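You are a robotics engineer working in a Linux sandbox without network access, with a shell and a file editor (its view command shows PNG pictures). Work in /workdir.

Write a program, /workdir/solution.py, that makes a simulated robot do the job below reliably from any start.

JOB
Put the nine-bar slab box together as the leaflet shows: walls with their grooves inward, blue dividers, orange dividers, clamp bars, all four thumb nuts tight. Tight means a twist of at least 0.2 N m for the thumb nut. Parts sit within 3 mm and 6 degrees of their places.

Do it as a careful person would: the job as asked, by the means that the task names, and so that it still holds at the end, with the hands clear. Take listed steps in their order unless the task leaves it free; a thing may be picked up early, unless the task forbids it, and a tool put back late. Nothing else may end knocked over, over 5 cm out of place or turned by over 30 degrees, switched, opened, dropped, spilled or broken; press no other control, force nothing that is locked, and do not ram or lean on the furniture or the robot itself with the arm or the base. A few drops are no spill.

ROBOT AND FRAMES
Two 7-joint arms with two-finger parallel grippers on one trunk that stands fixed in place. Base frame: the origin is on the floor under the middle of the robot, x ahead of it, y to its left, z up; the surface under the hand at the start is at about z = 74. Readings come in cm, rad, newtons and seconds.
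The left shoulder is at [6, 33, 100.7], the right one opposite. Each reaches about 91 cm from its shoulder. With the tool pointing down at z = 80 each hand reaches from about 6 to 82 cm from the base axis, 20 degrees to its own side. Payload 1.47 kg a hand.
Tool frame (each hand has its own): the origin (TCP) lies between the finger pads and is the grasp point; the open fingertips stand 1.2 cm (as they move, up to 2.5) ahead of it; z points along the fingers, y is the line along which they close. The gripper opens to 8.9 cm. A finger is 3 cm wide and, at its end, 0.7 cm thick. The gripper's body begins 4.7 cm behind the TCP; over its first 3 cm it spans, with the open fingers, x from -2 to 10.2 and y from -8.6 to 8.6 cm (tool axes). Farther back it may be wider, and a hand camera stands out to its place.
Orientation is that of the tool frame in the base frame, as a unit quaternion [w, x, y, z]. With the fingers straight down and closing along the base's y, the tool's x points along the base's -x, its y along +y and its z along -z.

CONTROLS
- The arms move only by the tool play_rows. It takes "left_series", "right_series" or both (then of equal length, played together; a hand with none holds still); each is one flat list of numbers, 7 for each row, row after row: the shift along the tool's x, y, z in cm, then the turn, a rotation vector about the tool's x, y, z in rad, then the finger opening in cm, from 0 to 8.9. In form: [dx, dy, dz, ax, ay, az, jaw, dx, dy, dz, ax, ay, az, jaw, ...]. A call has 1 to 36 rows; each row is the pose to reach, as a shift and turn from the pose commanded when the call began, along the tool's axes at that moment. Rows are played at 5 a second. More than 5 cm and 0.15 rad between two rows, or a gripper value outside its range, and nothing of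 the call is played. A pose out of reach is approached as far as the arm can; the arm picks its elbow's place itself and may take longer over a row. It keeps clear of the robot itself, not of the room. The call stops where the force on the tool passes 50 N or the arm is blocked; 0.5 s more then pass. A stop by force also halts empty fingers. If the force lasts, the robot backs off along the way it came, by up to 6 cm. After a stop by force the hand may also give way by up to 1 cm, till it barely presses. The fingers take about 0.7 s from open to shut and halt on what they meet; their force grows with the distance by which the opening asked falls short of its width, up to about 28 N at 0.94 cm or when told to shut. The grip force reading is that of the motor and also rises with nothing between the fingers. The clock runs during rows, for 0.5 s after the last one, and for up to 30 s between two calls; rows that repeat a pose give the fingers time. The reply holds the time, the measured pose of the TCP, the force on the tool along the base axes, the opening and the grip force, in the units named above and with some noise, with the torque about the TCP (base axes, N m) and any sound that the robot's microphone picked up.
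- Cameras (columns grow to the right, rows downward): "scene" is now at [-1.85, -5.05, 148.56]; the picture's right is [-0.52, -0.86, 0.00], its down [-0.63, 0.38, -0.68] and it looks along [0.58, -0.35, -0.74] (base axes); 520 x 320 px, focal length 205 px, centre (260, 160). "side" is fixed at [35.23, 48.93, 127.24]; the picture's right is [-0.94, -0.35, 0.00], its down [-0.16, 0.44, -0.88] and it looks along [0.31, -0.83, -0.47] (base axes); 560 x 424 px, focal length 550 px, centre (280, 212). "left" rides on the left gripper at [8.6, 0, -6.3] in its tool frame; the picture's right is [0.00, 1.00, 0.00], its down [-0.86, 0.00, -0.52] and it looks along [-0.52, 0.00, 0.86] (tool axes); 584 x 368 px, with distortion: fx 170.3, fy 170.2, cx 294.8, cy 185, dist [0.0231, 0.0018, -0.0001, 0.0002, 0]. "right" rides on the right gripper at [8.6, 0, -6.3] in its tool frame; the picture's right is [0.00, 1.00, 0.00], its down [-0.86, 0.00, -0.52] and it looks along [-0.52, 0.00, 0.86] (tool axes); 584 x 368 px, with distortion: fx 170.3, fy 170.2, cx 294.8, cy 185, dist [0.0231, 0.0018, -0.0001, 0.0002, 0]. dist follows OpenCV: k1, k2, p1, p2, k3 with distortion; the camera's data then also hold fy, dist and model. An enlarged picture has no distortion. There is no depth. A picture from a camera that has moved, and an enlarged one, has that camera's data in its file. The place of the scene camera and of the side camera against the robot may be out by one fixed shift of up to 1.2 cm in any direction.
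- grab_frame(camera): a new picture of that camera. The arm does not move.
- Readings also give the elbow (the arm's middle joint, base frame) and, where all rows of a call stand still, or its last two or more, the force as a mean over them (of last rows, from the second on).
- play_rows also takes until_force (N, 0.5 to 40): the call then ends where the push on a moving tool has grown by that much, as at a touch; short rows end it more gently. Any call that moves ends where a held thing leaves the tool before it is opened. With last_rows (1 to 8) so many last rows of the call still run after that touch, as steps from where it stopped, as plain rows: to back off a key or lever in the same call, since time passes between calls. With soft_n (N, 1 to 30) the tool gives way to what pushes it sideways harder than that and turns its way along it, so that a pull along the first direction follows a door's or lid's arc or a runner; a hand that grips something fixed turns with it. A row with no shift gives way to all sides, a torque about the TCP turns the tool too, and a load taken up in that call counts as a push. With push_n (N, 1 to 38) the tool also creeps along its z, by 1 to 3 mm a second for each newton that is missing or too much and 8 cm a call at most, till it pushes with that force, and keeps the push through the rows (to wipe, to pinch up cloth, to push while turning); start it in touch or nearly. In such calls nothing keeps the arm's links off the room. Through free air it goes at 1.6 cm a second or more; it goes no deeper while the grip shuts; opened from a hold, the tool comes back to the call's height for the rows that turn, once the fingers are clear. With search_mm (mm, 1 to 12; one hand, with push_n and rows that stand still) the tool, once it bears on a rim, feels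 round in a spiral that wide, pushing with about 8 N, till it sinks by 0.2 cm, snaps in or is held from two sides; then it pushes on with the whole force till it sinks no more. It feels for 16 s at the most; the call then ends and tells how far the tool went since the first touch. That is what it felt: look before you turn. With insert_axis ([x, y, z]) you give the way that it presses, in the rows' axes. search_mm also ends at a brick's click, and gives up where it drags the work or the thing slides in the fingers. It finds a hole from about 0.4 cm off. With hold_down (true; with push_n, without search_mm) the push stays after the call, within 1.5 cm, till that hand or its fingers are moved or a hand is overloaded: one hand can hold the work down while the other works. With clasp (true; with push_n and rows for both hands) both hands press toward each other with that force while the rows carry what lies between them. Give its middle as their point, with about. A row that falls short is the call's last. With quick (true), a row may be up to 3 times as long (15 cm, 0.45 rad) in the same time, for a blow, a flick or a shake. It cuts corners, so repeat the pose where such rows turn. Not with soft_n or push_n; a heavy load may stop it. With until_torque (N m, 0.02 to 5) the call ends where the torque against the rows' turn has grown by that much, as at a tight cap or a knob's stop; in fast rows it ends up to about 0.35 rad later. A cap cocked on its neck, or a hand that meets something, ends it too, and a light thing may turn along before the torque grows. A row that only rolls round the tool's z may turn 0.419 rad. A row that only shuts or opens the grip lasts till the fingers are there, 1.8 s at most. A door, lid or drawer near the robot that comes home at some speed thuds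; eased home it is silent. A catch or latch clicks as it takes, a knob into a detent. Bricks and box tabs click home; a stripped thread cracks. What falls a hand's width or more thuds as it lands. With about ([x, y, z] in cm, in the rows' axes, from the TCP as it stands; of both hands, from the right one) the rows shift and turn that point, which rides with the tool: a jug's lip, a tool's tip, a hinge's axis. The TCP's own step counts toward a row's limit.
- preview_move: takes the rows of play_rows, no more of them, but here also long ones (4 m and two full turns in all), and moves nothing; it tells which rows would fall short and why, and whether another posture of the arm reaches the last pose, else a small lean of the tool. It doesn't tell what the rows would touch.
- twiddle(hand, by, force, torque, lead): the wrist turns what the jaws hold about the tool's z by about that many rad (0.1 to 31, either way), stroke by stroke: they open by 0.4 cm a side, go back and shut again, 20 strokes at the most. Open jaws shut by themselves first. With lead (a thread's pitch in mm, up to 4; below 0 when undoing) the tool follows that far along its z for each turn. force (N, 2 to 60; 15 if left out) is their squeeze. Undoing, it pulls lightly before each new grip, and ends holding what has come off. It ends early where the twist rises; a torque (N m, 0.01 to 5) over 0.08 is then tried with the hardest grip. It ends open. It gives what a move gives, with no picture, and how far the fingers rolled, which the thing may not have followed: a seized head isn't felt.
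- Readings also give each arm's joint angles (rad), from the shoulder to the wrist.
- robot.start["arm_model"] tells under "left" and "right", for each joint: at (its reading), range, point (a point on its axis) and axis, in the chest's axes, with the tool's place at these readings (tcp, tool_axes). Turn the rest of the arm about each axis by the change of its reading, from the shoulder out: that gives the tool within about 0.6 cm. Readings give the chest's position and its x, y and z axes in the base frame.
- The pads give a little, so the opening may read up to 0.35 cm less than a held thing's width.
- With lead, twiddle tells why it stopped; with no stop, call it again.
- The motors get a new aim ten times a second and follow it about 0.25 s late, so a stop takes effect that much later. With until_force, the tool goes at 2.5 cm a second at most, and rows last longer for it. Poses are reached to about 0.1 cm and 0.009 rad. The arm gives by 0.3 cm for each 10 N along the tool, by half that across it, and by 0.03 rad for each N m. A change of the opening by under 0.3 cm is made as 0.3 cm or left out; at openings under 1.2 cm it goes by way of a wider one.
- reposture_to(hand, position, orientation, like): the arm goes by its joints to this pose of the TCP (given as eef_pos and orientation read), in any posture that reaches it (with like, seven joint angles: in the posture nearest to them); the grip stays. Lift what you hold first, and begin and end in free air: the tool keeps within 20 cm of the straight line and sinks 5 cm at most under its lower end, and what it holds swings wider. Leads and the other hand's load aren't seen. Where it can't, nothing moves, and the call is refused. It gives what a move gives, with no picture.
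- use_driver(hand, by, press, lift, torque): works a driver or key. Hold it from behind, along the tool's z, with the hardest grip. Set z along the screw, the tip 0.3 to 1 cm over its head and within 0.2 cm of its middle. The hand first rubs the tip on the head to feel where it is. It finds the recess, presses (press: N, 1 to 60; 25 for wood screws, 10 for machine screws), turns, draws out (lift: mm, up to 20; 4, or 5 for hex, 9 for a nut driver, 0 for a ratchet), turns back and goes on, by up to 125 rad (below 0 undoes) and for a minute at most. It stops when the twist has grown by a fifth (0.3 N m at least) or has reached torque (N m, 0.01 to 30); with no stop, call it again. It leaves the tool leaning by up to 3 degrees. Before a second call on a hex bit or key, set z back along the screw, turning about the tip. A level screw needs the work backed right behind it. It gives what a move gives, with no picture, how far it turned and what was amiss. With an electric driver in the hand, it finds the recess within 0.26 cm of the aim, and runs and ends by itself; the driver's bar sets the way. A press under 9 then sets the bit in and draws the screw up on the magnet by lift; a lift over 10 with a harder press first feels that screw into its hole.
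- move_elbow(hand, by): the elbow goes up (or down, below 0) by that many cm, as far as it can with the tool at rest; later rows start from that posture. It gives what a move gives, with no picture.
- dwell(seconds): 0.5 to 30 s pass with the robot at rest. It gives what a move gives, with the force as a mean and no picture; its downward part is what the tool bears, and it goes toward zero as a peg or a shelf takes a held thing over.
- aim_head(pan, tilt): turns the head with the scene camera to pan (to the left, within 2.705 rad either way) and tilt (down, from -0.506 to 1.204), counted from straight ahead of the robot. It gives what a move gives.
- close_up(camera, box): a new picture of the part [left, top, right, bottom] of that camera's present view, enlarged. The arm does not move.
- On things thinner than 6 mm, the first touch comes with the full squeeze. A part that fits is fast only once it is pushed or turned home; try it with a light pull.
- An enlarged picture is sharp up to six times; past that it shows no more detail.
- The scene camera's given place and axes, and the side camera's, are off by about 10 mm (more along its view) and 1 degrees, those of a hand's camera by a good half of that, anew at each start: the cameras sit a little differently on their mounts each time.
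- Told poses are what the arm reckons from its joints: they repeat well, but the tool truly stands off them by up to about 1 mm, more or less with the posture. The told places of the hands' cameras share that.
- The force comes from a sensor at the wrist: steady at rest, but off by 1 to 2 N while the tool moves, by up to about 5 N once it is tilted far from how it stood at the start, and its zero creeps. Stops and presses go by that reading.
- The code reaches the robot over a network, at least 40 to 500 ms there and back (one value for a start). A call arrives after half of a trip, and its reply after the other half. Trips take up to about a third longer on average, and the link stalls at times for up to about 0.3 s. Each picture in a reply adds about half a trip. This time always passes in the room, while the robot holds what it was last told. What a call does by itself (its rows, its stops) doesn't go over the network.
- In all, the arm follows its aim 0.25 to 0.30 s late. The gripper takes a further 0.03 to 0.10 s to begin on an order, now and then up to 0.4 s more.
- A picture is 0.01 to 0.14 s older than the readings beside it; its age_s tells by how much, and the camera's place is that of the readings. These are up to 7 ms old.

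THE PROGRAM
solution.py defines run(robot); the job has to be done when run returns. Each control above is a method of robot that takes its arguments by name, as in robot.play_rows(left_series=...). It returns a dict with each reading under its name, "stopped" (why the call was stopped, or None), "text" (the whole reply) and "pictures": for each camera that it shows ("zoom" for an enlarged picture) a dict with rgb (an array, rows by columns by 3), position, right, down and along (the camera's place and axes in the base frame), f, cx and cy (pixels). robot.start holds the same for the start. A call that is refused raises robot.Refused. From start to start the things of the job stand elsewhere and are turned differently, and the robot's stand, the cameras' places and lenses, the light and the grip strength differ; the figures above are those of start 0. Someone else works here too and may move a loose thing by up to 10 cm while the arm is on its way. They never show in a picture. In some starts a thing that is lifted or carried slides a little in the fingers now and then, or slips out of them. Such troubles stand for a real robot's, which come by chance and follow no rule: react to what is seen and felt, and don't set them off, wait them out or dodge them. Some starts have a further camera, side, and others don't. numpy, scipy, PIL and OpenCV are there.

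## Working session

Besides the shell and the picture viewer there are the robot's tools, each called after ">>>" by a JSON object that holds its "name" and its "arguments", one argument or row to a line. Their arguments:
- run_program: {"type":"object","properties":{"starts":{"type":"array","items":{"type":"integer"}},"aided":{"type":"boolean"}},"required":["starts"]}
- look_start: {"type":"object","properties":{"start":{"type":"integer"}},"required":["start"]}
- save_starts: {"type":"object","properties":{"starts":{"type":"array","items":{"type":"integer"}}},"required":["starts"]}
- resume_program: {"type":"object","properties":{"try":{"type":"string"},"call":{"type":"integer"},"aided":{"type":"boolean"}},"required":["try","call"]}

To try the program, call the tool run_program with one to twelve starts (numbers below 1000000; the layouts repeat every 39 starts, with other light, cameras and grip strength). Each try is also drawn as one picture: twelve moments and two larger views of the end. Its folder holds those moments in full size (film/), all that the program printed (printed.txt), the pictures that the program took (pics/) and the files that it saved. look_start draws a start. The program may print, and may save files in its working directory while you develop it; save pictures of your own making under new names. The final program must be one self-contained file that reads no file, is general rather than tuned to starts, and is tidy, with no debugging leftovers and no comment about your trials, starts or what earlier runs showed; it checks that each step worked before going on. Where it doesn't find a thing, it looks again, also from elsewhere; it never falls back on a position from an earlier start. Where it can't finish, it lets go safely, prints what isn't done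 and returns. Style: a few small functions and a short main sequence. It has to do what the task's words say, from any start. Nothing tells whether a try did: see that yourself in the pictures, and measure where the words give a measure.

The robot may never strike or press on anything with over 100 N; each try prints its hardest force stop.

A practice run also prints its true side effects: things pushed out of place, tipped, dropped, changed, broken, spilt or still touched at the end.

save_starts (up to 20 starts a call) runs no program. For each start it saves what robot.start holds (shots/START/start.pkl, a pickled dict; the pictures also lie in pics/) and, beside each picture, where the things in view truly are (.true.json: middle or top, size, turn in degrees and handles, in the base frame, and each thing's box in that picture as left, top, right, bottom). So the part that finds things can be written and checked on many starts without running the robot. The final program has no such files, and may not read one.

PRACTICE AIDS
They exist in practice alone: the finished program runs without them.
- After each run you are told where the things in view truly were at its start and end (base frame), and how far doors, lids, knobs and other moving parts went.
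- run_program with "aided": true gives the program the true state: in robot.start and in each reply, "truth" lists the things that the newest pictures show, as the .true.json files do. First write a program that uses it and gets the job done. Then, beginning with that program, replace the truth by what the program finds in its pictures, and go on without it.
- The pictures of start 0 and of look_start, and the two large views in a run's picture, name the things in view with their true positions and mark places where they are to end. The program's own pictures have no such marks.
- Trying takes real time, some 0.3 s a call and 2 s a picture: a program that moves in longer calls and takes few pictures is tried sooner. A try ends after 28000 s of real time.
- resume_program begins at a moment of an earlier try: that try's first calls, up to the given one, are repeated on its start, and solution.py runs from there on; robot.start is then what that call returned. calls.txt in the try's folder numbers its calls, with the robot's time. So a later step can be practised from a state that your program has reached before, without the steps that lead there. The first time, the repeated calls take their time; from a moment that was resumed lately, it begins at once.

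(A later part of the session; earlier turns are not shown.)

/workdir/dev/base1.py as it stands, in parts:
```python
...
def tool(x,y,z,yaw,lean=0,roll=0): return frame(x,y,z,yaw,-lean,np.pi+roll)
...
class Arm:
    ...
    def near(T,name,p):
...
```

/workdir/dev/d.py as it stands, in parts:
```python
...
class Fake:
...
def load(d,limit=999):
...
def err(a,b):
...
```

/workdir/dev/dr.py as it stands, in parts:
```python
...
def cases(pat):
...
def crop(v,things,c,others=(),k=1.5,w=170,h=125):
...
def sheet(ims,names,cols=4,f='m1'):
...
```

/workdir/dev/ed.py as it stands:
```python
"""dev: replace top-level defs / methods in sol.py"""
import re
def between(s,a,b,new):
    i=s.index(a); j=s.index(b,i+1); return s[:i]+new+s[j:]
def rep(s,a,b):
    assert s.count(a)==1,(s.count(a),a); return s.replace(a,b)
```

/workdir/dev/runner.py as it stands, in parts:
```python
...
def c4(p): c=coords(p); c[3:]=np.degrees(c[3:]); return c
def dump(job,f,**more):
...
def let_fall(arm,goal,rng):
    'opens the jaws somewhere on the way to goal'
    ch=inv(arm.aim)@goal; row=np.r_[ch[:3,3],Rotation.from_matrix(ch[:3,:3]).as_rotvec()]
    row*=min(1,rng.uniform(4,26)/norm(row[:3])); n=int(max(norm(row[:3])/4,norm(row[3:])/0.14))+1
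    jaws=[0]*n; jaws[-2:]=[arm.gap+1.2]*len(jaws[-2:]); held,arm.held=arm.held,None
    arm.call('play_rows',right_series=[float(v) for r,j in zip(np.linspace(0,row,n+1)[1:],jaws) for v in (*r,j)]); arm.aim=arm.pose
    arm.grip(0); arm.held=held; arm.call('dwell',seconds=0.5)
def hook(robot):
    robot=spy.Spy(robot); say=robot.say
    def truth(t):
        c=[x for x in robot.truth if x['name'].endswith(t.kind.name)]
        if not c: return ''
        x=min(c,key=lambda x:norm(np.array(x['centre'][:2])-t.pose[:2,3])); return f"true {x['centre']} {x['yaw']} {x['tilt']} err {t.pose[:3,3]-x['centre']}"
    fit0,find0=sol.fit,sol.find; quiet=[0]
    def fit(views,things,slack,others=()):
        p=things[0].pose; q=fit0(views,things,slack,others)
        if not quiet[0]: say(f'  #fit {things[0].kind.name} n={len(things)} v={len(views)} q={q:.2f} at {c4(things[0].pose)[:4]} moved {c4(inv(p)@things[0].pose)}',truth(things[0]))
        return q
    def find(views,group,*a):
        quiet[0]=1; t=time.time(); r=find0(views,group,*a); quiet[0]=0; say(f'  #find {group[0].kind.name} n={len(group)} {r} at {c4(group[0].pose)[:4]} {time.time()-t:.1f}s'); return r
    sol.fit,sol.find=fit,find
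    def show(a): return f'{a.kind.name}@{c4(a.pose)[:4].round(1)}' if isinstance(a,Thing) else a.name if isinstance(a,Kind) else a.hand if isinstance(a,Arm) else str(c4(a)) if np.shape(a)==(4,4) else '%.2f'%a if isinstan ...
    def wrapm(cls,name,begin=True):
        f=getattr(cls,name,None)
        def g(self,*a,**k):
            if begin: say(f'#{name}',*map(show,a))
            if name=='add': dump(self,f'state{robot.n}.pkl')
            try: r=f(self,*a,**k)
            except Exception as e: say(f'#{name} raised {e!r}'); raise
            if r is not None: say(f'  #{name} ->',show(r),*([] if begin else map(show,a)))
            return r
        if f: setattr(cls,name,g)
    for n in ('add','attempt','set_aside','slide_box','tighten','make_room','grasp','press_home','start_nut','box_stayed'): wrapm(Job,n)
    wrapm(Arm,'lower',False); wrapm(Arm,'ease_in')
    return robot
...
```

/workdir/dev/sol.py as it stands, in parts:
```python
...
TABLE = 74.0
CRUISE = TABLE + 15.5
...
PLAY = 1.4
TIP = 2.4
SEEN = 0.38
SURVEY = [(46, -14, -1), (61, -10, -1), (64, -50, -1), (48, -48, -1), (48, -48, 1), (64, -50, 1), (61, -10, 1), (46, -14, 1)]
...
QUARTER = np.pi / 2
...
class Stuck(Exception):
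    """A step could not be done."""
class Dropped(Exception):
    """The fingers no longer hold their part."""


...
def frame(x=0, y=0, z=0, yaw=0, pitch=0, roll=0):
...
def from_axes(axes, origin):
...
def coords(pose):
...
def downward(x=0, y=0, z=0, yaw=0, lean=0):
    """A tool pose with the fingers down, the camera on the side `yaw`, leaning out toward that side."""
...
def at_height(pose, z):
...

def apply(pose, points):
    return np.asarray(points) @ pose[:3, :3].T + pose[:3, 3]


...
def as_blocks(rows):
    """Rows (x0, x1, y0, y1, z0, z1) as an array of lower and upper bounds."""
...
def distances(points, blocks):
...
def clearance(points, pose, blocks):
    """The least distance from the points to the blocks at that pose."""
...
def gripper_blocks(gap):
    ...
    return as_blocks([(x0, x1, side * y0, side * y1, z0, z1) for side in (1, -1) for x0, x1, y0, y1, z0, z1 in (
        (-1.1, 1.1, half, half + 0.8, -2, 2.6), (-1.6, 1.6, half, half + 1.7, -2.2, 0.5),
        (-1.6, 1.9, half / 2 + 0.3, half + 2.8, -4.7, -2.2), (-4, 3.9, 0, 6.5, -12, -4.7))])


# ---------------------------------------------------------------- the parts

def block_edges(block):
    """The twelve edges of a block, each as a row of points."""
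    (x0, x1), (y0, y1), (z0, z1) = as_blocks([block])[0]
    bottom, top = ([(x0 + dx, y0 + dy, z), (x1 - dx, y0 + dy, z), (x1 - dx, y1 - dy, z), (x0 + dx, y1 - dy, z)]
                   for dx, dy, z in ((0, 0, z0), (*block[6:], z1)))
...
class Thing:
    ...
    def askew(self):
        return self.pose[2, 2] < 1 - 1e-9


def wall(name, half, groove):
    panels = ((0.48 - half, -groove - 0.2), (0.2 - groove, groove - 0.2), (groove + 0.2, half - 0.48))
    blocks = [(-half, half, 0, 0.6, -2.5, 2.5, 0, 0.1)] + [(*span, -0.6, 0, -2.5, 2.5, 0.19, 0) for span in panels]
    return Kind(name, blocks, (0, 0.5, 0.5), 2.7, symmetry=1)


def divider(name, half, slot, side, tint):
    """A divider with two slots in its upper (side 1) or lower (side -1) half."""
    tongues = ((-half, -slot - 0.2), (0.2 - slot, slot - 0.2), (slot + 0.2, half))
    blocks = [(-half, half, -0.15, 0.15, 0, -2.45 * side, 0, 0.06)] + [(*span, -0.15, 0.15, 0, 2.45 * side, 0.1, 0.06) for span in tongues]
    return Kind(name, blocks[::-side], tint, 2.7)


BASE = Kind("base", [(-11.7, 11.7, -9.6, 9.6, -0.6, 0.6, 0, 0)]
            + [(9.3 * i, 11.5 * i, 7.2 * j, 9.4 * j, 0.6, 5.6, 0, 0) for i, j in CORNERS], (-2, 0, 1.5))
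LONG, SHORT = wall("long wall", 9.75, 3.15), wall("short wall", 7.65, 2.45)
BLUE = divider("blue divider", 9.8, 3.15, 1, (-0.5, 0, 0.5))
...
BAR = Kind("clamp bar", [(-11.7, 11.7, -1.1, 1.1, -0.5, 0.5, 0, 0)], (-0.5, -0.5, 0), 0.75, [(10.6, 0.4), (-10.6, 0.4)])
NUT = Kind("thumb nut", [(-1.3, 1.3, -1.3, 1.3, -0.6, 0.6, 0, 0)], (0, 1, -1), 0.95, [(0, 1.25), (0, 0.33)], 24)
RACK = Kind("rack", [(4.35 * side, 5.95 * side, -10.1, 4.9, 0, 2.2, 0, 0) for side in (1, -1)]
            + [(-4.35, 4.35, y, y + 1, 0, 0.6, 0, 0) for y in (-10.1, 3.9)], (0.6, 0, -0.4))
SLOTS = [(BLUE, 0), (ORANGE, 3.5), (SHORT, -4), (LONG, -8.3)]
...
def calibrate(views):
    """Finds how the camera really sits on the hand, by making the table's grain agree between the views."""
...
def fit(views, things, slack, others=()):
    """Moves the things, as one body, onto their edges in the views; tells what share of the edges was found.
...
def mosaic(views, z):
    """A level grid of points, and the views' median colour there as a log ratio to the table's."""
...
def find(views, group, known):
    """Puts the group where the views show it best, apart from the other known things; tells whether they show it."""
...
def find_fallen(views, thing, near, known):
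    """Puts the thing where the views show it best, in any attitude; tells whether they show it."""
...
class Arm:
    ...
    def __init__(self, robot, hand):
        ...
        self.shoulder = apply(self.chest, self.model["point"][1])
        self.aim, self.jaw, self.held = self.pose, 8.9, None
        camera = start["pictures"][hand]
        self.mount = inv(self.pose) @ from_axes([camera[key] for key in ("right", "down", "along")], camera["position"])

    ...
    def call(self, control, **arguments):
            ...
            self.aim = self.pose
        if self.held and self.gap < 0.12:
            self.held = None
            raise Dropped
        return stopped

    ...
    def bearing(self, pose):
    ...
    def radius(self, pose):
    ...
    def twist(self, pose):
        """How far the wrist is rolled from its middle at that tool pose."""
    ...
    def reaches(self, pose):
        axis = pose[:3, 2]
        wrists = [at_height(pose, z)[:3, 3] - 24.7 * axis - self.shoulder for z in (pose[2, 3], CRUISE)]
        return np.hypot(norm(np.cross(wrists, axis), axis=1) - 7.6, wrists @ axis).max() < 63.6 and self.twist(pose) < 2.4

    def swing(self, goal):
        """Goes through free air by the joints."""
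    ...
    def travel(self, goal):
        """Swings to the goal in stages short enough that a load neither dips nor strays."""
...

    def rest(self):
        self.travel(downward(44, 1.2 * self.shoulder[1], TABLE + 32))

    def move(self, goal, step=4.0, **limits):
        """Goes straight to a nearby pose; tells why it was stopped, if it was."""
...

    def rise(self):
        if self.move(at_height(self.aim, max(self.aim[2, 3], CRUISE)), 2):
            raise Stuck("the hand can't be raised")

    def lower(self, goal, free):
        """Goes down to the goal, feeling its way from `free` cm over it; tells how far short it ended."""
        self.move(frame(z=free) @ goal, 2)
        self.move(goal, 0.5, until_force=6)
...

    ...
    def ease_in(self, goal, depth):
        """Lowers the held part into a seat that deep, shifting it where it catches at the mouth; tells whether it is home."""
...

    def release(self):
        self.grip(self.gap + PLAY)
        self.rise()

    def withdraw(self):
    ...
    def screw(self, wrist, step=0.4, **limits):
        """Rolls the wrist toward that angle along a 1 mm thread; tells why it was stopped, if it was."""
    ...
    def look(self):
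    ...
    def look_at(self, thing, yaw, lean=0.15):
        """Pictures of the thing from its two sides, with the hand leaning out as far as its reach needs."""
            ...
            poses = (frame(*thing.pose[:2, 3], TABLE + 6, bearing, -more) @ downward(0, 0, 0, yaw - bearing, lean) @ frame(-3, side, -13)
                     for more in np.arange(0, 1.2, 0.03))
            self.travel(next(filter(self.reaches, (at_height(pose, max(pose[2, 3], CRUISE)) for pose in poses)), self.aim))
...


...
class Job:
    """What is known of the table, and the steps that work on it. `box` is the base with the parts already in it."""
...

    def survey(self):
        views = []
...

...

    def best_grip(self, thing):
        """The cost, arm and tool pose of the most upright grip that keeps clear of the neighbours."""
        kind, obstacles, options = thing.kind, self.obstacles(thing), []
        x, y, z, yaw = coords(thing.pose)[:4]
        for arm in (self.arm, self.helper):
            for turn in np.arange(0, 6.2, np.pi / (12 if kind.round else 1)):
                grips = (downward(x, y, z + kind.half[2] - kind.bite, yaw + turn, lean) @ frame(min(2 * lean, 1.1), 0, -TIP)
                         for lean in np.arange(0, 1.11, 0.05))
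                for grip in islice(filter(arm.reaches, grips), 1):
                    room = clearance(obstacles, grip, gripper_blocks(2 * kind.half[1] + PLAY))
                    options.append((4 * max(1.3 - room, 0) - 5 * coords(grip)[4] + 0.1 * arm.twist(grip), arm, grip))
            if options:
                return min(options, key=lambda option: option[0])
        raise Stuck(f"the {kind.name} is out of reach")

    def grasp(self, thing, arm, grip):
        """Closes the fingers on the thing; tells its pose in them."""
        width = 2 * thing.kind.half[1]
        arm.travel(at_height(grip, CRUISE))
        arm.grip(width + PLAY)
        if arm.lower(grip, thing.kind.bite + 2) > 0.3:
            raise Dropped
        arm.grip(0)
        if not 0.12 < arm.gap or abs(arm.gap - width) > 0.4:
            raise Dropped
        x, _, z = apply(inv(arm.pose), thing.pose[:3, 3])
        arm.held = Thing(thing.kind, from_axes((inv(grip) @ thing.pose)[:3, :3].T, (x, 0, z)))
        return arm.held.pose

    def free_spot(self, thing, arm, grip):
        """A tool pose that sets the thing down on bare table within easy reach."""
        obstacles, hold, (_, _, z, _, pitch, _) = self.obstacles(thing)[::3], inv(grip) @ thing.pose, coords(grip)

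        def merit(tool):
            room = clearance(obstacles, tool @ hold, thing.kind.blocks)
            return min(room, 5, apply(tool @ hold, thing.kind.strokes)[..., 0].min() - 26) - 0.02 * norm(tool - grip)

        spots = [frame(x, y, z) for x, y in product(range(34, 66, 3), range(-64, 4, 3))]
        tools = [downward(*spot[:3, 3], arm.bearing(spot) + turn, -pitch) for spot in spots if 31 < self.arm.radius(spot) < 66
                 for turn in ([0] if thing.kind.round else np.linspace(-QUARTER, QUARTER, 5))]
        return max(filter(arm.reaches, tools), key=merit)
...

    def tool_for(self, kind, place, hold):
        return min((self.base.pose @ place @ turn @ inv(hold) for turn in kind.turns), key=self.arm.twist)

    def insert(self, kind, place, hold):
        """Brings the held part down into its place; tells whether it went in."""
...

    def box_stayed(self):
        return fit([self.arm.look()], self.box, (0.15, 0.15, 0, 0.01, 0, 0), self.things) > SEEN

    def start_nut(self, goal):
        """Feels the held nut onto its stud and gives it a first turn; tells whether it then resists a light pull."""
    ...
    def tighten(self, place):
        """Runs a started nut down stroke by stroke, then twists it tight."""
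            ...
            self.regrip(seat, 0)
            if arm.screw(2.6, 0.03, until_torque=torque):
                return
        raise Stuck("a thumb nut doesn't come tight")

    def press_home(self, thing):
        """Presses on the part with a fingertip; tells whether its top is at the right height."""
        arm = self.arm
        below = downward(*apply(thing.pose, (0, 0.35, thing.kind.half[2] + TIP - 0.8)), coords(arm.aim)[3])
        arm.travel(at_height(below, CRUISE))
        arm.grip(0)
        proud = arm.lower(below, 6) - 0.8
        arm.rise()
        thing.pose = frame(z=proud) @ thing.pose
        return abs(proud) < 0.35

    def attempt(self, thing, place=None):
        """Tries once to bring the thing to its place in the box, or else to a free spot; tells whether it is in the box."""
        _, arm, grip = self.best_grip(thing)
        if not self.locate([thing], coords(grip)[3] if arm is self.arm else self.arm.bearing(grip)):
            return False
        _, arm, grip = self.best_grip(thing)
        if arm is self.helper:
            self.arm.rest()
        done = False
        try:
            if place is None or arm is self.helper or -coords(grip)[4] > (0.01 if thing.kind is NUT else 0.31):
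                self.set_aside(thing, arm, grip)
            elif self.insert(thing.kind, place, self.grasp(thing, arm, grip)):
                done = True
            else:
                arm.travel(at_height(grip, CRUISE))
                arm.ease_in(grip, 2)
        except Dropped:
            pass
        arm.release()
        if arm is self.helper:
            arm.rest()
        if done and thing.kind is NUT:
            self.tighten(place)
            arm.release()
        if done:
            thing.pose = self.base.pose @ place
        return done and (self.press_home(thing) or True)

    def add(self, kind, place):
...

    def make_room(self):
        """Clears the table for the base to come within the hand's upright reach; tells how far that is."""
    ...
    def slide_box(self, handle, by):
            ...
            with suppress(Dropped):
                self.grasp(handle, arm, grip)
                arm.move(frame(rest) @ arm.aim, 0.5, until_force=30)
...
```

```bash
cd /workdir/dev && cat > e2.py <<'E'
from ed import *
s=open('sol.py').read()
s=rep(s,'''def apply(pose, points):''','''def above(tool, height):
    """The tool pose that much higher, reached in the plane of the fingers."""
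    up = np.eye(3)[2] - tool[2, 1] * tool[:3, 1]
    return frame(*height * up / up[2]) @ tool


def apply(pose, points):''')
s=rep(s,'''(-4, 3.9, 0, 6.5, -12, -4.7))])
''','''(-4, 3.9, 0, 6.5, -12, -4.7))])


def hand_room(obstacles, tool, gap):
    """How far the hand keeps from the obstacles; below zero if it would be in the table."""
    blocks = np.vstack([gripper_blocks(gap), as_blocks([(3.9, 10.2, -3, 3, -10, -4.7)])])
    lowest = (blocks * tool[2, :3, None]).min(2).sum(1).min() + tool[2, 3]
    return clearance(obstacles, tool, blocks) if lowest > TABLE - 0.35 else -1
''')
s=rep(s,'''        return self.pose[2, 2] < 1 - 1e-9
''','''        return self.pose[2, 2] < 1 - 1e-9

    def width(self, tool):
        return 2 * self.kind.half[1 + (abs(tool[:, 1] @ self.pose[:, 2]) > 0.7)]

    def holds(self):
        """Poses for the fingertips on each side that faces up, and how far each departs from the middle of the top."""
        kind, half = self.kind, self.kind.half
        turns, offsets = (np.arange(24) / 12, [0]) if kind.round else ((0, 1), np.arange(-6, 7, 1.5))
        for side, turn, offset in product(range(4), turns, offsets):
            facing = self.pose @ frame(offset, roll=side * QUARTER)
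            if facing[2, 2] > 0.55:
                depth = half[1] if side % 2 else kind.bite - half[2]
                yield facing @ downward(z=-depth, yaw=turn * np.pi), 2 * bool(side or offset) + 0.15 * abs(offset) - facing[2, 2]
''')
s=rep(s,'''        wrists = [at_height(pose, z)[:3, 3] - 24.7 * axis - self.shoulder for z in (pose[2, 3], CRUISE)]
        return np.hypot(norm(np.cross(wrists, axis), axis=1) - 7.6, wrists @ axis).max() < 63.6 and self.twist(pose) < 2.4
''','''        wrists = [above(pose, height)[:3, 3] - 24.7 * axis - self.shoulder for height in (0, CRUISE - pose[2, 3])]
        stretch = np.hypot(norm(np.cross(wrists, axis), axis=1) - 7.6, wrists @ axis).max()
        return stretch < 63.6 and norm(wrists[0][:2]) > 24 and self.twist(pose) < 2.4
''')
s=rep(s,'''    def rise(self):
        if self.move(at_height(self.aim, max(self.aim[2, 3], CRUISE)), 2):''','''    def rise(self, z=CRUISE):
        if self.move(at_height(self.aim, max(self.aim[2, 3], z)), 2):''')
s=rep(s,'''        self.move(frame(z=free) @ goal, 2)''','''        self.move(above(goal, free), 2)''')
s=rep(s,'''    def release(self):
        self.grip(self.gap + PLAY)
        self.rise()
''','''    def grasp(self, thing, grip):
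        """Comes down over the thing, to whatever it lies on if it is flat, and takes hold of it."""
        deeper = 0.9 * (thing.width(grip) > 4)
        self.travel(above(grip, max(CRUISE - grip[2, 3], 6)))
        self.grip(thing.width(grip) + PLAY)
        if self.lower(grip @ frame(z=deeper), 6) > deeper + 0.3:
            raise Dropped
        self.close_on(thing, grip)

    def close_on(self, thing, grip):
        self.grip(0)
        if self.gap < 0.12 or abs(self.gap - thing.width(grip)) > 0.4:
            raise Dropped
        x, _, z = apply(inv(self.pose), thing.pose[:3, 3])
        self.held = Thing(thing.kind, from_axes((inv(grip) @ thing.pose)[:3, :3].T, (x, 0, z)))

    def release(self):
        self.grip(self.gap + PLAY)
        self.rise()
''')
s=rep(s,'''for more in np.arange(0, 1.2, 0.03))''','''for more in sorted(np.arange(-30, 40) * 0.03, key=abs))''')
s=between(s,'    def best_grip(self, thing):','    def tool_for(','''    def best_grip(self, thing):
        """The cost, arm and tool pose of the most upright grip that keeps clear of the neighbours."""
        obstacles, options = self.obstacles(thing), []
        for arm in (self.arm, self.helper):
            for tips, oddness in thing.holds():
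                grips = ((lean, tips @ frame(pitch=lean) @ frame(min(2 * lean, 1.1), 0, -TIP)) for lean in np.arange(0, 1.11, 0.05))
                for lean, grip in islice((each for each in grips if arm.reaches(each[1])), 1):
                    room = hand_room(obstacles, grip, thing.width(grip) + PLAY)
                    options.append((4 * max(1.3 - room, 0) + 5 * lean + 0.1 * arm.twist(grip) + oddness, arm, grip))
            if options:
                return min(options, key=lambda option: option[0])
        raise Stuck(f"the {thing.kind.name} is out of reach")

    def free_spot(self, thing, arm, room=5):
        """A tool pose that stands the held thing on bare table within easy reach."""
        def merit(tool):
            pose = tool @ arm.held.pose
            brink = apply(pose, thing.kind.strokes)[..., 0].min() - 26
            return min(room, brink, clearance(obstacles, pose, thing.kind.blocks)) - 0.02 * norm(tool - arm.aim)

        obstacles = self.obstacles(thing)[::3]
        _, _, z, _, pitch, _ = coords(frame(z=TABLE + thing.kind.half[2]) @ inv(arm.held.pose))
        spots = [frame(x, y, z) for x, y in product(range(34, 66, 3), range(-64, 4, 3))]
        tools = [downward(*spot[:3, 3], arm.bearing(spot) + turn, -pitch) for spot in spots if 31 < self.arm.radius(spot) < 66
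                 for turn in ([0] if thing.kind.round else np.linspace(-QUARTER, QUARTER, 5))]
        return max(filter(arm.reaches, tools), key=merit)

    def set_down(self, thing, arm):
        if arm.held.pose[2, 2] > -0.3:
            self.turn_upright(thing)
        spot = self.free_spot(thing, arm)
        arm.travel(at_height(spot, arm.aim[2, 3]))
        arm.lower(above(spot, -0.4), 2.5)
        thing.pose = spot @ arm.held.pose

    def turn_upright(self, thing):
        """Has the other hand take the held part by its end and roll it upright; then takes it back by its top."""
        arm, helper, kind = self.arm, self.helper, thing.kind
        along = arm.held.pose[:3, 0]
        arm.travel(downward(46, -10, TABLE + 22, np.copysign(QUARTER, arm.held.pose[0, 3] - 1), -np.arctan(along[2] / along[0])))
        thing.pose = arm.pose @ arm.held.pose
        end = frame(yaw=np.pi * (thing.pose[1, 0] < 0)) @ downward(kind.half[0], lean=-QUARTER)
        try:
            helper.grip(4)
            helper.swing(thing.pose @ end @ frame(z=-7))
            helper.move(thing.pose @ end, until_force=6)
            helper.close_on(thing, thing.pose @ end)
            arm.grip(arm.gap + PLAY)
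            arm.rise(TABLE + 34)
            thing.pose = frame(*coords(thing.pose)[:4])
            helper.swing(thing.pose @ end)
            top = downward(z=kind.half[2] - kind.bite + TIP)
            arm.grasp(thing, min((thing.pose @ turn @ top for turn in BASE.turns), key=lambda grip: grip[1, 0]))
        finally:
            helper.grip(4)
            helper.move(helper.aim @ frame(z=-7))
            helper.swing(helper.home)

''')
s=rep(s,'''    def rest(self):
        self.travel(downward(44, 1.2 * self.shoulder[1], TABLE + 32))
''','''    def rest(self):
        self.travel(self.home)
''')
s=rep(s,'''        self.aim, self.jaw, self.held = self.pose, 8.9, None
''','''        self.home = downward(44, 1.2 * self.shoulder[1], TABLE + 32)
        self.aim, self.jaw, self.held = self.pose, 8.9, None
''')
open('sol.py','w').write(s)
E
python e2.py; cat > t13.py <<'E'
from dr import *
import sys
P=pickle.load(open('fallen.pkl','rb'))
L=spy.load('022_start46'); job=Job(Fake(L[0][2]))
print(coords(downward(1,2,3,.4)@frame(pitch=.3)),coords(downward(1,2,3,.4,.3)), downward(9,lean=-QUARTER))
for c in cases(sys.argv[1]):
    job.box,job.loose,job.racks=c['box'],c['loose'],c['racks']; job.clutter=np.zeros((0,3))
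    t=Thing(c['kind'],P[c['name']]); t0=time.time(); cost,arm,g=job.best_grip(t)
    print(c['name'],c['kind'].name[:6],c['true']['tilt'],'%.1fs cost %.1f room %.2f'%(time.time()-t0,cost,hand_room(job.obstacles(t),g,t.width(g)+PLAY)),arm.hand,t.width(g),err(np.eye(4),g@downward()).round(),err(t.pose,g).round(1))
E
python t13.py '022_*'
```

```text
[ 1.    2.    3.    0.4  -0.3   3.14] [ 1.    2.    3.    0.4  -0.3   3.14] [[ 0.  0. -1.  9.]
 [ 0. -1. -0.  0.]
 [-1.  0. -0.  0.]
 [ 0.  0.  0.  1.]]
46_189 short  90 0.0s cost 1.5 room 1.25 right 5.0 [-39.  29. -99.   1. -18.  -4.] [ -0.1   0.    1.8 180.    2.9 -90. ]
46_242 short  90 0.0s cost 2.4 room 1.08 right 5.0 [-67.   6. -80.  -1.  -1.  -3.] [ 3.   0.   1.8  0.   0.  90. ]
46_296 orange 46 0.1s cost 4.6 room 0.00 right 0.3 [-59.  90. -13.  -6.   5.  50.] [  0.    0.    2.2 180.    0.  180. ]
46_349 orange 90 0.0s cost 6.7 room 0.00 right 4.9 [-65.  -9. -76.   3.   0.   0.] [ 3.  -0.   2.3  0.   0.  90. ]
47_83 long w 90 0.0s cost 1.1 room 1.31 right 5.0 [ 18.  79. -75. -74.   2.   0.] [  0.   -0.    1.8 180.    0.  -90. ]
47_136 blue d 107 0.0s cost 1.5 room 1.38 right 4.9 [-53.  31. -89. -26.  -6. -13.] [  3.    0.    2.2   0.    0.  -90. ]
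47_189 blue d 99 0.0s cost 4.0 room 1.24 right 4.9 [-54.  70. -74. -45.   7. -16.] [ -6.3   0.    0.2 180.   20.1  90. ]
49_154 short  22 0.0s cost 2.4 room 0.53 right 1.2 [-72.  18. -91.  -0.   3. -23.] [ -0.1  -0.    2.2 180.    2.9 180. ]
49_205 short  0 0.0s cost 0.3 room 0.98 right 1.2 [-69.   7. -79.   0.   0.   0.] [   0.     0.     2.2    0.     0.  -180. ]
49_259 orange 90 0.0s cost 1.5 room 1.36 right 4.9 [-71.  45. -78.   2.  -0.   1.] [  3.    0.    2.2 180.    0.   90. ]
49_310 orange 0 0.0s cost 2.0 room 0.68 right 0.3 [-77.  -0. -72.   0.   6.   0.] [  -0.2    0.     2.2    0.    -5.7 -180. ]
54_83 long w 0 0.0s cost 1.8 room 1.55 right 1.2 [-39. -64. -78.  77.   2.  -1.] [  -4.5    0.     2.2    0.     0.  -180. ]
54_136 blue d 107 0.0s cost 1.5 room 1.43 right 4.9 [-63.  68. -64.  -7.   1.  15.] [ -3.   -0.    2.2 180.    0.  -90. ]
54_189 blue d 90 0.0s cost 1.4 room 1.41 right 4.9 [  9.  80. -76. -85.   3.  -4.] [ 1.5  0.   2.2  0.   0.  90. ]
57_82 long w 0 0.0s cost -0.9 room 3.34 right 1.2 [ 24.  72. -80. -93.  -0.  -0.] [  0.    0.    2.2 180.    0.  180. ]
57_135 blue d 7 0.0s cost -0.9 room 1.69 right 0.3 [  2.  75. -85. -69.  -1.  -7.] [ -0.    0.    2.1 180.    0.  180. ]
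57_188 blue d 0 0.0s cost 4.2 room 0.00 right 0.3 [-68.  11. -82.  -6.  -0.  -1.] [  -0.    -0.     2.2    0.     0.  -180. ]
```

```bash
cd /workdir/dev && cat > e3.py <<'E'
from ed import *
s=open('sol.py').read()
s=rep(s,"(-1.1, 1.1, half, half + 0.8, -2, 2.6)","(-1.1, 1.1, half, half + 0.8, -2, 2.6 - 0.016 * gap ** 2)")
s=between(s,'    def holds(self):','def wall(','''    def holds(self):
        """Poses for the fingertips on each side that faces up, each with a cost that is least for the middle of the top."""
        kind, half = self.kind, self.kind.half
        turns, offsets = (np.arange(24) / 12, [0]) if kind.round else ((0, 1), np.arange(-6, 7, 1.5))
        for side, turn, offset, bite in product(range(4), turns, offsets, {kind.bite, min(kind.bite, 1.4)}):
            facing = self.pose @ frame(offset, roll=side * QUARTER)
            if facing[2, 2] > 0.55:
                tips = facing @ downward(z=-half[1] if side % 2 else half[2] - bite, yaw=turn * np.pi)
                yield tips, 2 * bool(side or offset) + 0.15 * abs(offset) + 2 * (kind.bite - bite) - facing[2, 2]


''')
s=rep(s,"for arm in (self.arm, self.helper):\n            for tips","for arm in [self.arm] if thing.askew else [self.arm, self.helper]:\n            for tips")
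s=between(s,'    def survey(self):','    def best_grip(','''    def survey(self, aside=0):
        views = []
        for x, y, side in SURVEY:
            self.arm.travel(downward(x - abs(aside), y + aside, TABLE + 30, side * QUARTER))
            views.append(self.arm.look())
        return views

    def take_stock(self):
        """Finds the base, the parts, and whatever else of colour lies about."""
        self.arm.grip(0)
        views = self.survey()
        calibrate(views)
        if not find(views, self.box, []) and not find(self.survey(5), self.box, []):
            raise Stuck("the base wasn't found")
        self.base.pose = max((self.base.pose @ turn for turn in BASE.turns), key=lambda pose: pose[1, 0])
        racks = [[Thing(kind, frame(0, y, TABLE + 0.6 + kind.half[2])) for kind, y in SLOTS] for _ in range(2)]
        for group in racks + [[Thing(kind, frame(z=TABLE + kind.half[2]))] for kind in [BAR] * 2 + [NUT] * 4]:
            if find(views, group, self.things) or find(self.survey(5), group, self.things):
                self.loose += group
        self.racks = [Thing(RACK, at_height(thing.pose, TABLE)) for thing in self.loose if thing.kind is BLUE]
        grid, image = mosaic(views, TABLE + 1)
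        self.clutter = grid[::3, ::3][np.ptp(image[::3, ::3], axis=2) > 0.4]
        for thing in self.things:
            apart = distances(apply(inv(thing.pose), self.clutter), thing.kind.blocks).min(1)
            self.clutter = self.clutter[apart > 2 * thing.kind.half[2]]

    def search(self, thing, near):
        """Looks over the table for a part that has been moved, or has fallen near that pose."""
        for aside in (0, 5, -5):
            views = self.survey(aside)
            if thing.kind in (BAR, NUT):
                thing.pose = frame(*near[:2, 3], TABLE + thing.kind.half[2])
                if find(views, [thing], self.things) and thing.kind is NUT:
                    return
            if find_fallen(views, thing, near, self.things):
                return
        raise Stuck(f"a {thing.kind.name} can't be found")

    def locate(self, group, yaw, lean=0.15):
        """Measures from close by where the group stands; tells whether it is still there."""
        slack = (0.3, 0.2, 0.2, 0.02, 0.02, 0.08) if group[0].askew else (0.6, 0.3, 0, 0.02, 0, 0)
        return fit(self.arm.look_at(group[0], yaw, lean), group, slack, self.things) > SEEN

    def locate_box(self, yaw, lean=0.15):
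        for aside in (0, 5, -5):
            if self.locate(self.box, yaw, lean):
                return
            find(self.survey(aside), self.box, self.things)
        raise Stuck("the box can't be made out")

''')
s=rep(s,'''    def set_down(self, thing, arm):
        if arm.held.pose[2, 2] > -0.3:
            self.turn_upright(thing)
        spot = self.free_spot(thing, arm)
        arm.travel(at_height(spot, arm.aim[2, 3]))
        arm.lower(above(spot, -0.4), 2.5)
        thing.pose = spot @ arm.held.pose
''','''    def set_down(self, thing, arm, room=5):
        arm.rise(CRUISE + 4 * thing.askew)
        if arm.held.pose[2, 2] > -0.3:
            self.turn_upright(thing)
        spot = self.free_spot(thing, arm, room)
        arm.travel(at_height(spot, arm.aim[2, 3]))
        arm.lower(above(spot, -0.3), 2.5)
        thing.pose = spot @ arm.held.pose
        arm.release()

    def turn_over(self, nut):
        """Turns the held nut over on the table in two quarter turns, standing it on its rim in between."""
        arm = self.arm
        self.set_down(nut, arm, 16)
        for heights in ((0.7, 1.2), (1.3, 0.8)):
            before, after = (downward(*nut.pose[:2, 3], TABLE + z, arm.bearing(nut.pose) - QUARTER, lean) @ frame(z=-TIP)
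                             for z, lean in zip(heights, (-0.52, 1.05)))
            arm.grasp(nut, before)
            arm.rise()
            arm.travel(at_height(after, CRUISE))
            arm.lower(after, 2)
            arm.release()
''')
s=rep(s,"def free_spot(self, thing, arm, room=5):","def free_spot(self, thing, arm, room):")
s=rep(s,'''        if self.held and self.gap < 0.12:
            self.held = None
            raise Dropped
''','''        if self.held and self.gap < 0.12:
            lost, self.held = self.held, None
            raise Dropped(self.pose @ lost.pose)
''')
s=rep(s,'''> deeper + 0.3:
            raise Dropped''','''> deeper + 0.3:
            raise Dropped(thing.pose)''')
s=rep(s,'''thing.width(grip)) > 0.4:
            raise Dropped''','''thing.width(grip)) > 0.4:
            raise Dropped(thing.pose)''')
s=rep(s,'"""The fingers no longer hold their part."""','"""The fingers have missed or lost their part; carries the pose where that happened."""')
s=between(s,'    def insert(self, kind, place, hold):','    def box_stayed','''    def insert(self, kind, place):
        """Brings the held part down into its place; tells whether it went in."""
        arm, hold = self.arm, self.arm.held.pose
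        for _ in range(3):
            arm.rise()
            _, _, _, yaw, pitch, _ = coords(self.tool_for(kind, place, hold))
            self.locate_box(yaw, -pitch)
            goal = self.tool_for(kind, place, hold)
            arm.travel(at_height(goal, CRUISE))
            if self.start_nut(goal) if kind is NUT else arm.ease_in(goal, 2 if kind is BAR else 5) and self.box_stayed():
                arm.release()
                return True
        return False

''')
s=rep(s,'''            if arm.screw(2.6, 0.03, until_torque=torque):
                return
''','''            if arm.screw(2.6, 0.03, until_torque=torque):
                return arm.release()
''')
s=between(s,'    def press_home(self, thing):','    def make_room','''    def press_home(self, thing):
        """Presses on the part with a fingertip; tells whether its top is at the right height."""
        arm = self.arm
        below = downward(*apply(thing.pose, (0, 0.35, thing.kind.half[2] + TIP - 0.8)), coords(arm.aim)[3])
        arm.travel(at_height(below, CRUISE))
        arm.grip(0)
        proud = arm.lower(below, 6) - 0.8
        arm.rise()
        return abs(proud) < 0.35

    def attempt(self, thing, place=None):
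        """Tries once to bring the thing to its place in the box, or else to a free spot; tells whether it is in the box."""
        _, arm, grip = self.best_grip(thing)
        if not self.locate([thing], coords(grip)[3] if arm is self.arm else self.arm.bearing(grip)):
            return self.search(thing, thing.pose)
        _, arm, grip = self.best_grip(thing)
        if arm is self.helper:
            self.arm.rest()
        try:
            arm.grasp(thing, grip)
            leaning = -coords(grip)[4] > (0.01 if thing.kind is NUT else 0.31)
            if place is None or arm is self.helper or leaning or thing.askew or abs(arm.held.pose[0, 3]) > 1:
                self.set_down(thing, arm)
            elif self.insert(thing.kind, place):
                return True
            elif thing.kind is NUT:
                self.turn_over(thing)
            else:
                self.set_down(thing, arm)
            self.helper.rest()
        except Dropped as drop:
            arm.release()
            self.helper.rest()
            self.search(thing, *drop.args)

    def add(self, kind, place):
        """Puts one part of that kind into its place."""
        def effort(thing):
            turn = coords(inv(thing.pose) @ self.base.pose @ place)[3]
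            return self.best_grip(thing)[0] + 10 * abs(turn) * (kind is SHORT) - 99 * thing.askew

        if all(thing.kind is not kind for thing in self.loose):
            self.loose.append(Thing(kind, self.base.pose))
            self.search(self.loose[-1], self.base.pose)
        for _ in range(12):
            thing = min((thing for thing in self.loose if thing.kind is kind), key=effort)
            if self.attempt(thing, place):
                if kind is NUT:
                    self.tighten(place)
                thing.pose = self.base.pose @ place
                if self.press_home(thing):
                    self.loose.remove(thing)
                    return self.box.append(thing)
                if kind is NUT:
                    break
                self.search(thing, thing.pose)
        raise Stuck(f"a {kind.name} could not be brought to its place")

''')
s=rep(s,'''    def rest(self):
        self.travel(self.home)
''','''    def rest(self):
        if self.aim is not self.home:
            self.travel(self.home)
''')
s=rep(s,"self.grasp(handle, arm, grip)","arm.grasp(handle, grip)")
open('sol.py','w').write(s)
r=open('runner.py').read()
r=rep(r,"for n in ('add','attempt','set_aside','slide_box','tighten','make_room','grasp','press_home','start_nut','box_stayed'): wrapm(Job,n)","for n in ('add','attempt','set_down','turn_over','turn_upright','search','slide_box','tighten','make_room','press_home','start_nut','box_stayed'): wrapm(Job,n)\n    wrapm(Arm,'grasp')")
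r=rep(r,"    sol.fit,sol.find=fit,find\n","""    ff0=sol.find_fallen
    def ff(views,thing,*a):
        quiet[0]=1; r=ff0(views,thing,*a); quiet[0]=0; say(f'  #find_fallen {thing.kind.name} {r} at {c4(thing.pose)}',truth(thing)); return r
    sol.fit,sol.find,sol.find_fallen=fit,find,ff
""")
r=rep(r,"if name=='add': dump(self,f'state{robot.n}.pkl')","if name in('add','attempt','search'): dump(self,f'state{robot.n}.pkl',**(dict(index=self.loose.index(a[0]),near=a[1]) if name=='search' else {}))")
open('runner.py','w').write(r)
E
python e3.py && python t13.py '022_*' && cat > drops2.py <<'E'
"""practice fixture: the whole job, with the jaws opened on purpose once during most carries"""
import sys; sys.path.insert(0,'/workdir/dev')
from runner import *
STEPS=8; CHANCE=0.6
def run(robot):
    seed=int(abs(np.sum(robot.start['pictures']['right']['rgb'],dtype=np.int64)))%100003; rng=np.random.default_rng(seed)
    robot=hook(robot); insert=Job.insert; tried=set(); add=Job.add
    def ins(job,kind,place):
        if len(job.box) not in tried:
            tried.add(len(job.box))
            if rng.random()<CHANCE:
                a=job.arm; a.rise(); robot.say('#PRACTICE DROP'); print('drop',len(job.box),end='; ')
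                let_fall(a,downward(*job.base.pose[:2,3]+rng.normal(size=2)*3,92,coords(job.tool_for(kind,place,a.held.pose))[3]),rng)
        return insert(job,kind,place)
    def ad(job,*a):
        if len(job.box)>STEPS: raise Stuck('practice over')
        return add(job,*a)
    Job.insert,Job.add=ins,ad
    try: sol.run(robot)
    except Exception: robot.say(traceback.format_exc()); print(traceback.format_exc()[-200:])
E
sed -i 's/rng.uniform(4,26)/rng.uniform(3,20)/' runner.py; cp drops2.py ../solution.py
```

```text
[ 1.    2.    3.    0.4  -0.3   3.14] [ 1.    2.    3.    0.4  -0.3   3.14] [[ 0.  0. -1.  9.]
 [ 0. -1. -0.  0.]
 [-1.  0. -0.  0.]
 [ 0.  0.  0.  1.]]
46_189 short  90 0.1s cost 1.5 room 1.25 right 5.0 [-39.  29. -99.   1. -18.  -4.] [ -0.1   0.    1.8 180.    2.9 -90. ]
46_242 short  90 0.1s cost 2.4 room 1.08 right 5.0 [-67.   6. -80.  -1.  -1.  -3.] [ 3.   0.   1.8  0.   0.  90. ]
46_296 orange 46 0.1s cost 4.6 room 0.00 right 0.3 [-59.  90. -13.  -6.   5.  50.] [  0.    0.    2.2 180.    0.  180. ]
46_349 orange 90 0.1s cost 6.7 room 0.00 right 4.9 [-65.  -9. -76.   3.   0.   0.] [ 3.  -0.   2.3  0.   0.  90. ]
47_83 long w 90 0.1s cost 1.1 room 1.31 right 5.0 [ 18.  79. -75. -74.   2.   0.] [  0.   -0.    1.8 180.    0.  -90. ]
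47_136 blue d 107 0.1s cost 1.5 room 1.80 right 4.9 [-53.  31. -89. -26.  -6. -13.] [  3.    0.    2.2   0.    0.  -90. ]
47_189 blue d 99 0.1s cost 3.9 room 1.26 right 4.9 [-54.  70. -74. -45.   7. -16.] [ -6.3   0.    0.2 180.   20.1  90. ]
49_154 short  22 0.1s cost 2.4 room 0.54 right 1.2 [-72.  18. -91.  -0.   3. -23.] [ -0.1  -0.    2.2 180.    2.9 180. ]
49_205 short  0 0.1s cost 0.3 room 0.98 right 1.2 [-69.   7. -79.   0.   0.   0.] [   0.     0.     2.2    0.     0.  -180. ]
49_259 orange 90 0.1s cost 1.5 room 1.36 right 4.9 [-71.  45. -78.   2.  -0.   1.] [  3.    0.    2.2 180.    0.   90. ]
49_310 orange 0 0.1s cost 2.0 room 0.68 right 0.3 [-77.  -0. -72.   0.   6.   0.] [  -0.2    0.     2.2    0.    -5.7 -180. ]
54_83 long w 0 0.1s cost 1.8 room 1.55 right 1.2 [-39. -64. -78.  77.   2.  -1.] [  -4.5    0.     2.2    0.     0.  -180. ]
54_136 blue d 107 0.1s cost 1.5 room 1.64 right 4.9 [-63.  68. -64.  -7.   1.  15.] [ -3.   -0.    2.2 180.    0.  -90. ]
54_189 blue d 90 0.1s cost 1.4 room 1.41 right 4.9 [  9.  80. -76. -85.   3.  -4.] [ 1.5  0.   2.2  0.   0.  90. ]
57_82 long w 0 0.1s cost -0.9 room 3.34 right 1.2 [ 24.  72. -80. -93.  -0.  -0.] [  0.    0.    2.2 180.    0.  180. ]
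57_135 blue d 7 0.1s cost -0.9 room 1.73 right 0.3 [  2.  75. -85. -69.  -1.  -7.] [ -0.    0.    2.1 180.    0.  180. ]
57_188 blue d 0 0.1s cost 4.2 room 0.00 right 0.3 [-68.  11. -82.  -6.  -0.  -1.] [  -0.    -0.     2.2    0.     0.  -180. ]
```

```bash
cd /workdir/dev && python - <<'E'
from ed import *
s=open('sol.py').read()
s=rep(s,"4 * max(1.3 - room, 0) + 5 * lean","3 / (min(room, 1.3) + 0.3) + 5 * lean")
s=rep(s,"if lowest > TABLE - 0.35 else -1","if lowest > TABLE - 0.35 else -0.2")
open('sol.py','w').write(s)
E
cat > t14.py <<'E'
from dr import *
P=pickle.load(open('fallen.pkl','rb')); ims=[]
for c in cases('022_*46'):
    if c['name']=='46_349':
        for k in (8,9,1,6): ims.append(crop(c['views'][k],c['racks'],(69,-3,75),c['known'],k=3,w=300,h=250))
sheet(ims,['']*4,2)
E
python t14.py
```

```text
(no output)
```

View /workdir/pics/m1.png

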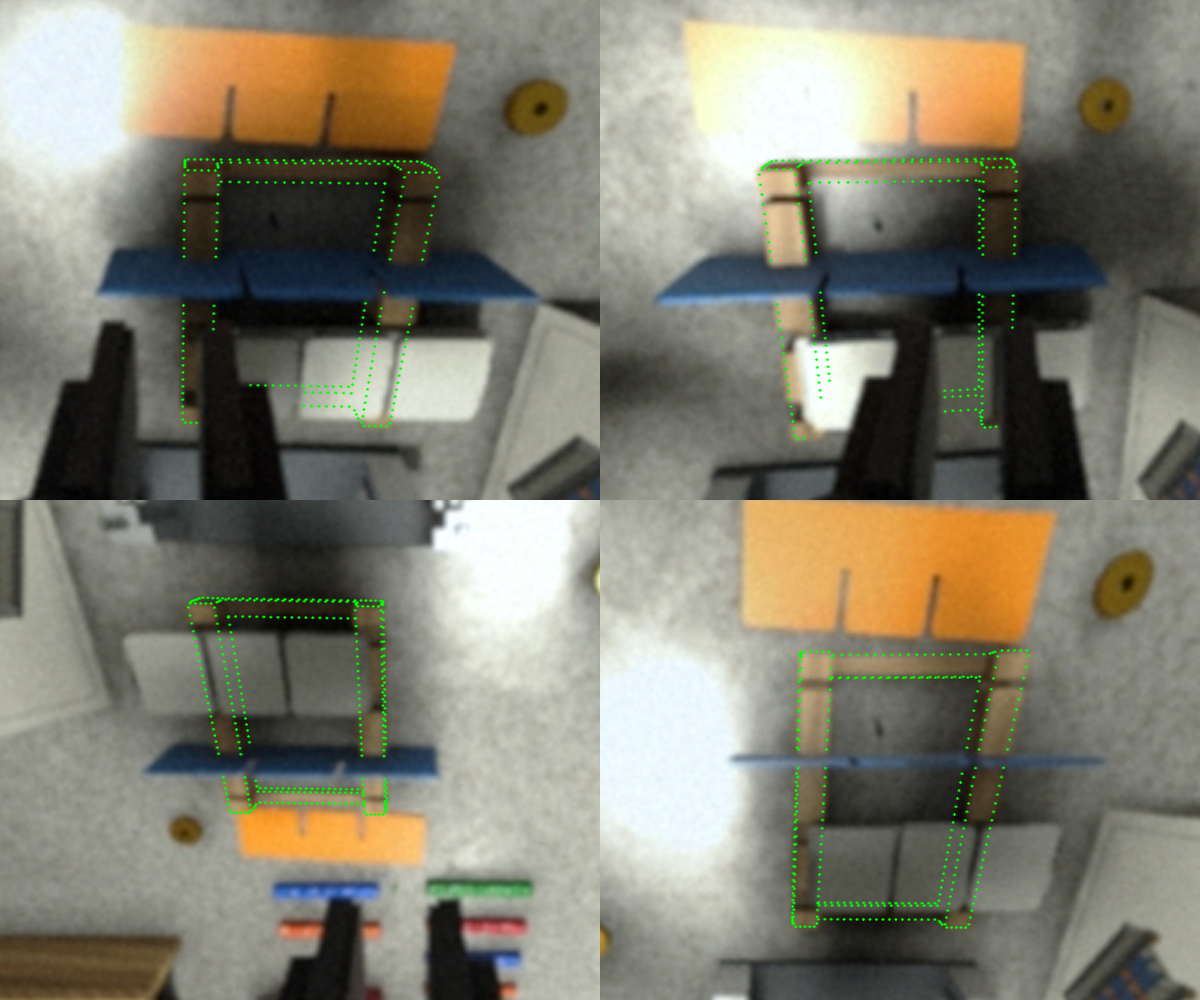

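>>> {"name": "run_program", "arguments": {
  "starts": [47,54],
  "aided": true
}}

```text
start 47: the program ran to its end; ended at 1517 s after 1247 calls; force stops 0; side effects: none; picture: runs/024_start47/film.png
truly, at the start (base frame, cm): slab box base middle [69.0, -32.8, 78.1], turned -95.0 degrees; long wall middle [68.9, -16.7, 77.1], turned 0.0 degrees; long wall middle [68.9, -50.1, 77.1], turned -180.0 degrees; short wall middle [68.9, -12.4, 77.1], turned 0.0 degrees; short wall middle [68.9, -54.4, 77.1], turned -180.0 degrees; blue divider middle [68.9, -8.4, 77.1], turned 0.0 degrees; blue divider middle [68.9, -58.4, 77.1], turned -180.0 degrees; orange divider middle [68.9, -4.9, 77.1], turned 0.0 degrees; orange divider middle [68.9, -61.9, 77.1], turned -180.0 degrees; clamp bar middle [38.8, -31.4, 74.5], turned -102.0 degrees; clamp bar middle [54.0, -32.3, 74.5], turned -92.0 degrees; thumb nut middle [57.9, -12.1, 74.6], turned 36.0 degrees; thumb nut middle [51.3, -6.0, 74.6], turned 111.0 degrees; thumb nut middle [41.0, -54.2, 74.6], turned -177.0 degrees; thumb nut middle [63.5, -67.0, 74.6], turned 89.0 degrees; green soap strip middle [54.9, 4.8, 74.7], turned 0.0 degrees
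truly, at the end (base frame, cm): slab box base middle [63.6, -33.0, 78.1], turned -98.0 degrees; long wall middle [55.8, -32.0, 77.7], turned 83.0 degrees; long wall middle [71.3, -34.0, 77.7], turned -97.0 degrees; short wall middle [64.9, -23.2, 77.7], turned -7.0 degrees; short wall middle [43.2, -10.2, 76.5], turned 122.0 degrees; blue divider middle [68.9, -8.4, 77.1], turned 0.0 degrees; blue divider middle [68.9, -58.4, 77.1], turned -180.0 degrees; orange divider middle [68.9, -4.9, 77.1], turned 0.0 degrees; orange divider middle [68.9, -61.9, 77.1], turned -180.0 degrees; clamp bar middle [38.8, -31.4, 74.5], turned -102.0 degrees; clamp bar middle [49.0, -52.0, 74.5], turned 111.0 degrees; thumb nut middle [57.9, -12.1, 74.6], turned 36.0 degrees; thumb nut middle [51.3, -6.0, 74.6], turned 111.0 degrees; thumb nut middle [41.0, -54.2, 74.6], turned -177.0 degrees; thumb nut middle [63.5, -67.0, 74.6], turned 89.0 degrees; green soap strip middle [54.9, 35.3, 74.7], turned -1.0 degrees
drop 1; drop 2; drop 4; /workdir/dev/sol.py:486: UserWarning: Gimbal lock detected. Setting third angle to zero since it is not possible to uniquely determine all angles.
  if self.call("reposture_to", hand=self.hand, position=goal[:3, 3].tolist(), like=self.posture(goal).tolist(),
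/workdir/dev/sol.py:435: UserWarning: Gimbal lock detected. Setting third angle to zero since it is not possible to uniquely determine all angles.
  self.reply = getattr(self.robot, control)(**arguments)
Stopped: a short wall could not be brought to its place. Not fitted: short wall, blue divider, blue divider, orange divider, orange divider, clamp bar, clamp bar, thumb nut, thumb nut, thumb nut, thumb nut

start 54: the program ran to its end; ended at 1507 s after 969 calls; force stops 0; side effects: none; picture: runs/024_start54/film.png
truly, at the start (base frame, cm): slab box base middle [71.4, -28.4, 78.1], turned -90.0 degrees; long wall middle [68.9, -11.7, 77.1], turned 0.0 degrees; long wall middle [68.9, -45.1, 77.1], turned -180.0 degrees; short wall middle [68.9, -7.4, 77.1], turned 0.0 degrees; short wall middle [68.9, -49.4, 77.1], turned -180.0 degrees; blue divider middle [68.9, -3.4, 77.1], turned 0.0 degrees; blue divider middle [68.9, -53.4, 77.1], turned -180.0 degrees; orange divider middle [68.9, 0.1, 77.1], turned 0.0 degrees; orange divider middle [68.9, -56.9, 77.1], turned -180.0 degrees; clamp bar middle [56.2, -27.9, 74.5], turned 98.0 degrees; clamp bar middle [46.9, -14.3, 74.5], turned -95.0 degrees; thumb nut middle [59.0, 4.8, 74.6], turned 41.0 degrees; thumb nut middle [44.5, -42.7, 74.6], turned 151.0 degrees; thumb nut middle [78.9, -61.9, 74.6], turned -18.0 degrees; thumb nut middle [59.2, -63.3, 74.6], turned 12.0 degrees; green soap strip middle [54.9, 9.8, 74.7], turned 0.0 degrees
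truly, at the end (base frame, cm): slab box base middle [64.2, -28.4, 78.1], turned -90.0 degrees; long wall middle [72.1, -28.3, 77.7], turned -90.0 degrees; long wall middle [56.4, -28.3, 77.7], turned 90.0 degrees; short wall middle [64.2, -18.4, 77.7], turned 0.0 degrees; short wall middle [64.3, -38.3, 77.7], turned 180.0 degrees; blue divider middle [66.7, -28.3, 77.7], turned 90.0 degrees; blue divider middle [61.9, -28.3, 77.7], turned -90.0 degrees; orange divider middle [66.8, -16.3, 76.5], turned -2.0 degrees; orange divider middle [64.3, -25.2, 77.7], turned 180.0 degrees; clamp bar middle [37.0, -25.1, 74.5], turned 104.0 degrees; clamp bar middle [46.9, -14.3, 74.5], turned -95.0 degrees; thumb nut middle [59.0, 4.8, 74.6], turned 41.0 degrees; thumb nut middle [44.5, -42.7, 74.6], turned 151.0 degrees; thumb nut middle [59.2, -63.3, 74.6], turned 12.0 degrees; green soap strip middle [54.9, 40.3, 74.7], turned -1.0 degrees; yellow soap strip middle [54.9, 35.9, 74.7], turned 0.0 degrees
drop 4; /workdir/dev/sol.py:486: UserWarning: Gimbal lock detected. Setting third angle to zero since it is not possible to uniquely determine all angles.
  if self.call("reposture_to", hand=self.hand, position=goal[:3, 3].tolist(), like=self.posture(goal).tolist(),
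drop 5; /workdir/dev/sol.py:435: UserWarning: Gimbal lock detected. Setting third angle to zero since it is not possible to uniquely determine all angles.
  self.reply = getattr(self.robot, control)(**arguments)
drop 7; drop 8; Stopped: a orange divider could not be brought to its place. Not fitted: orange divider, clamp bar, clamp bar, thumb nut, thumb nut, thumb nut, thumb nut
```

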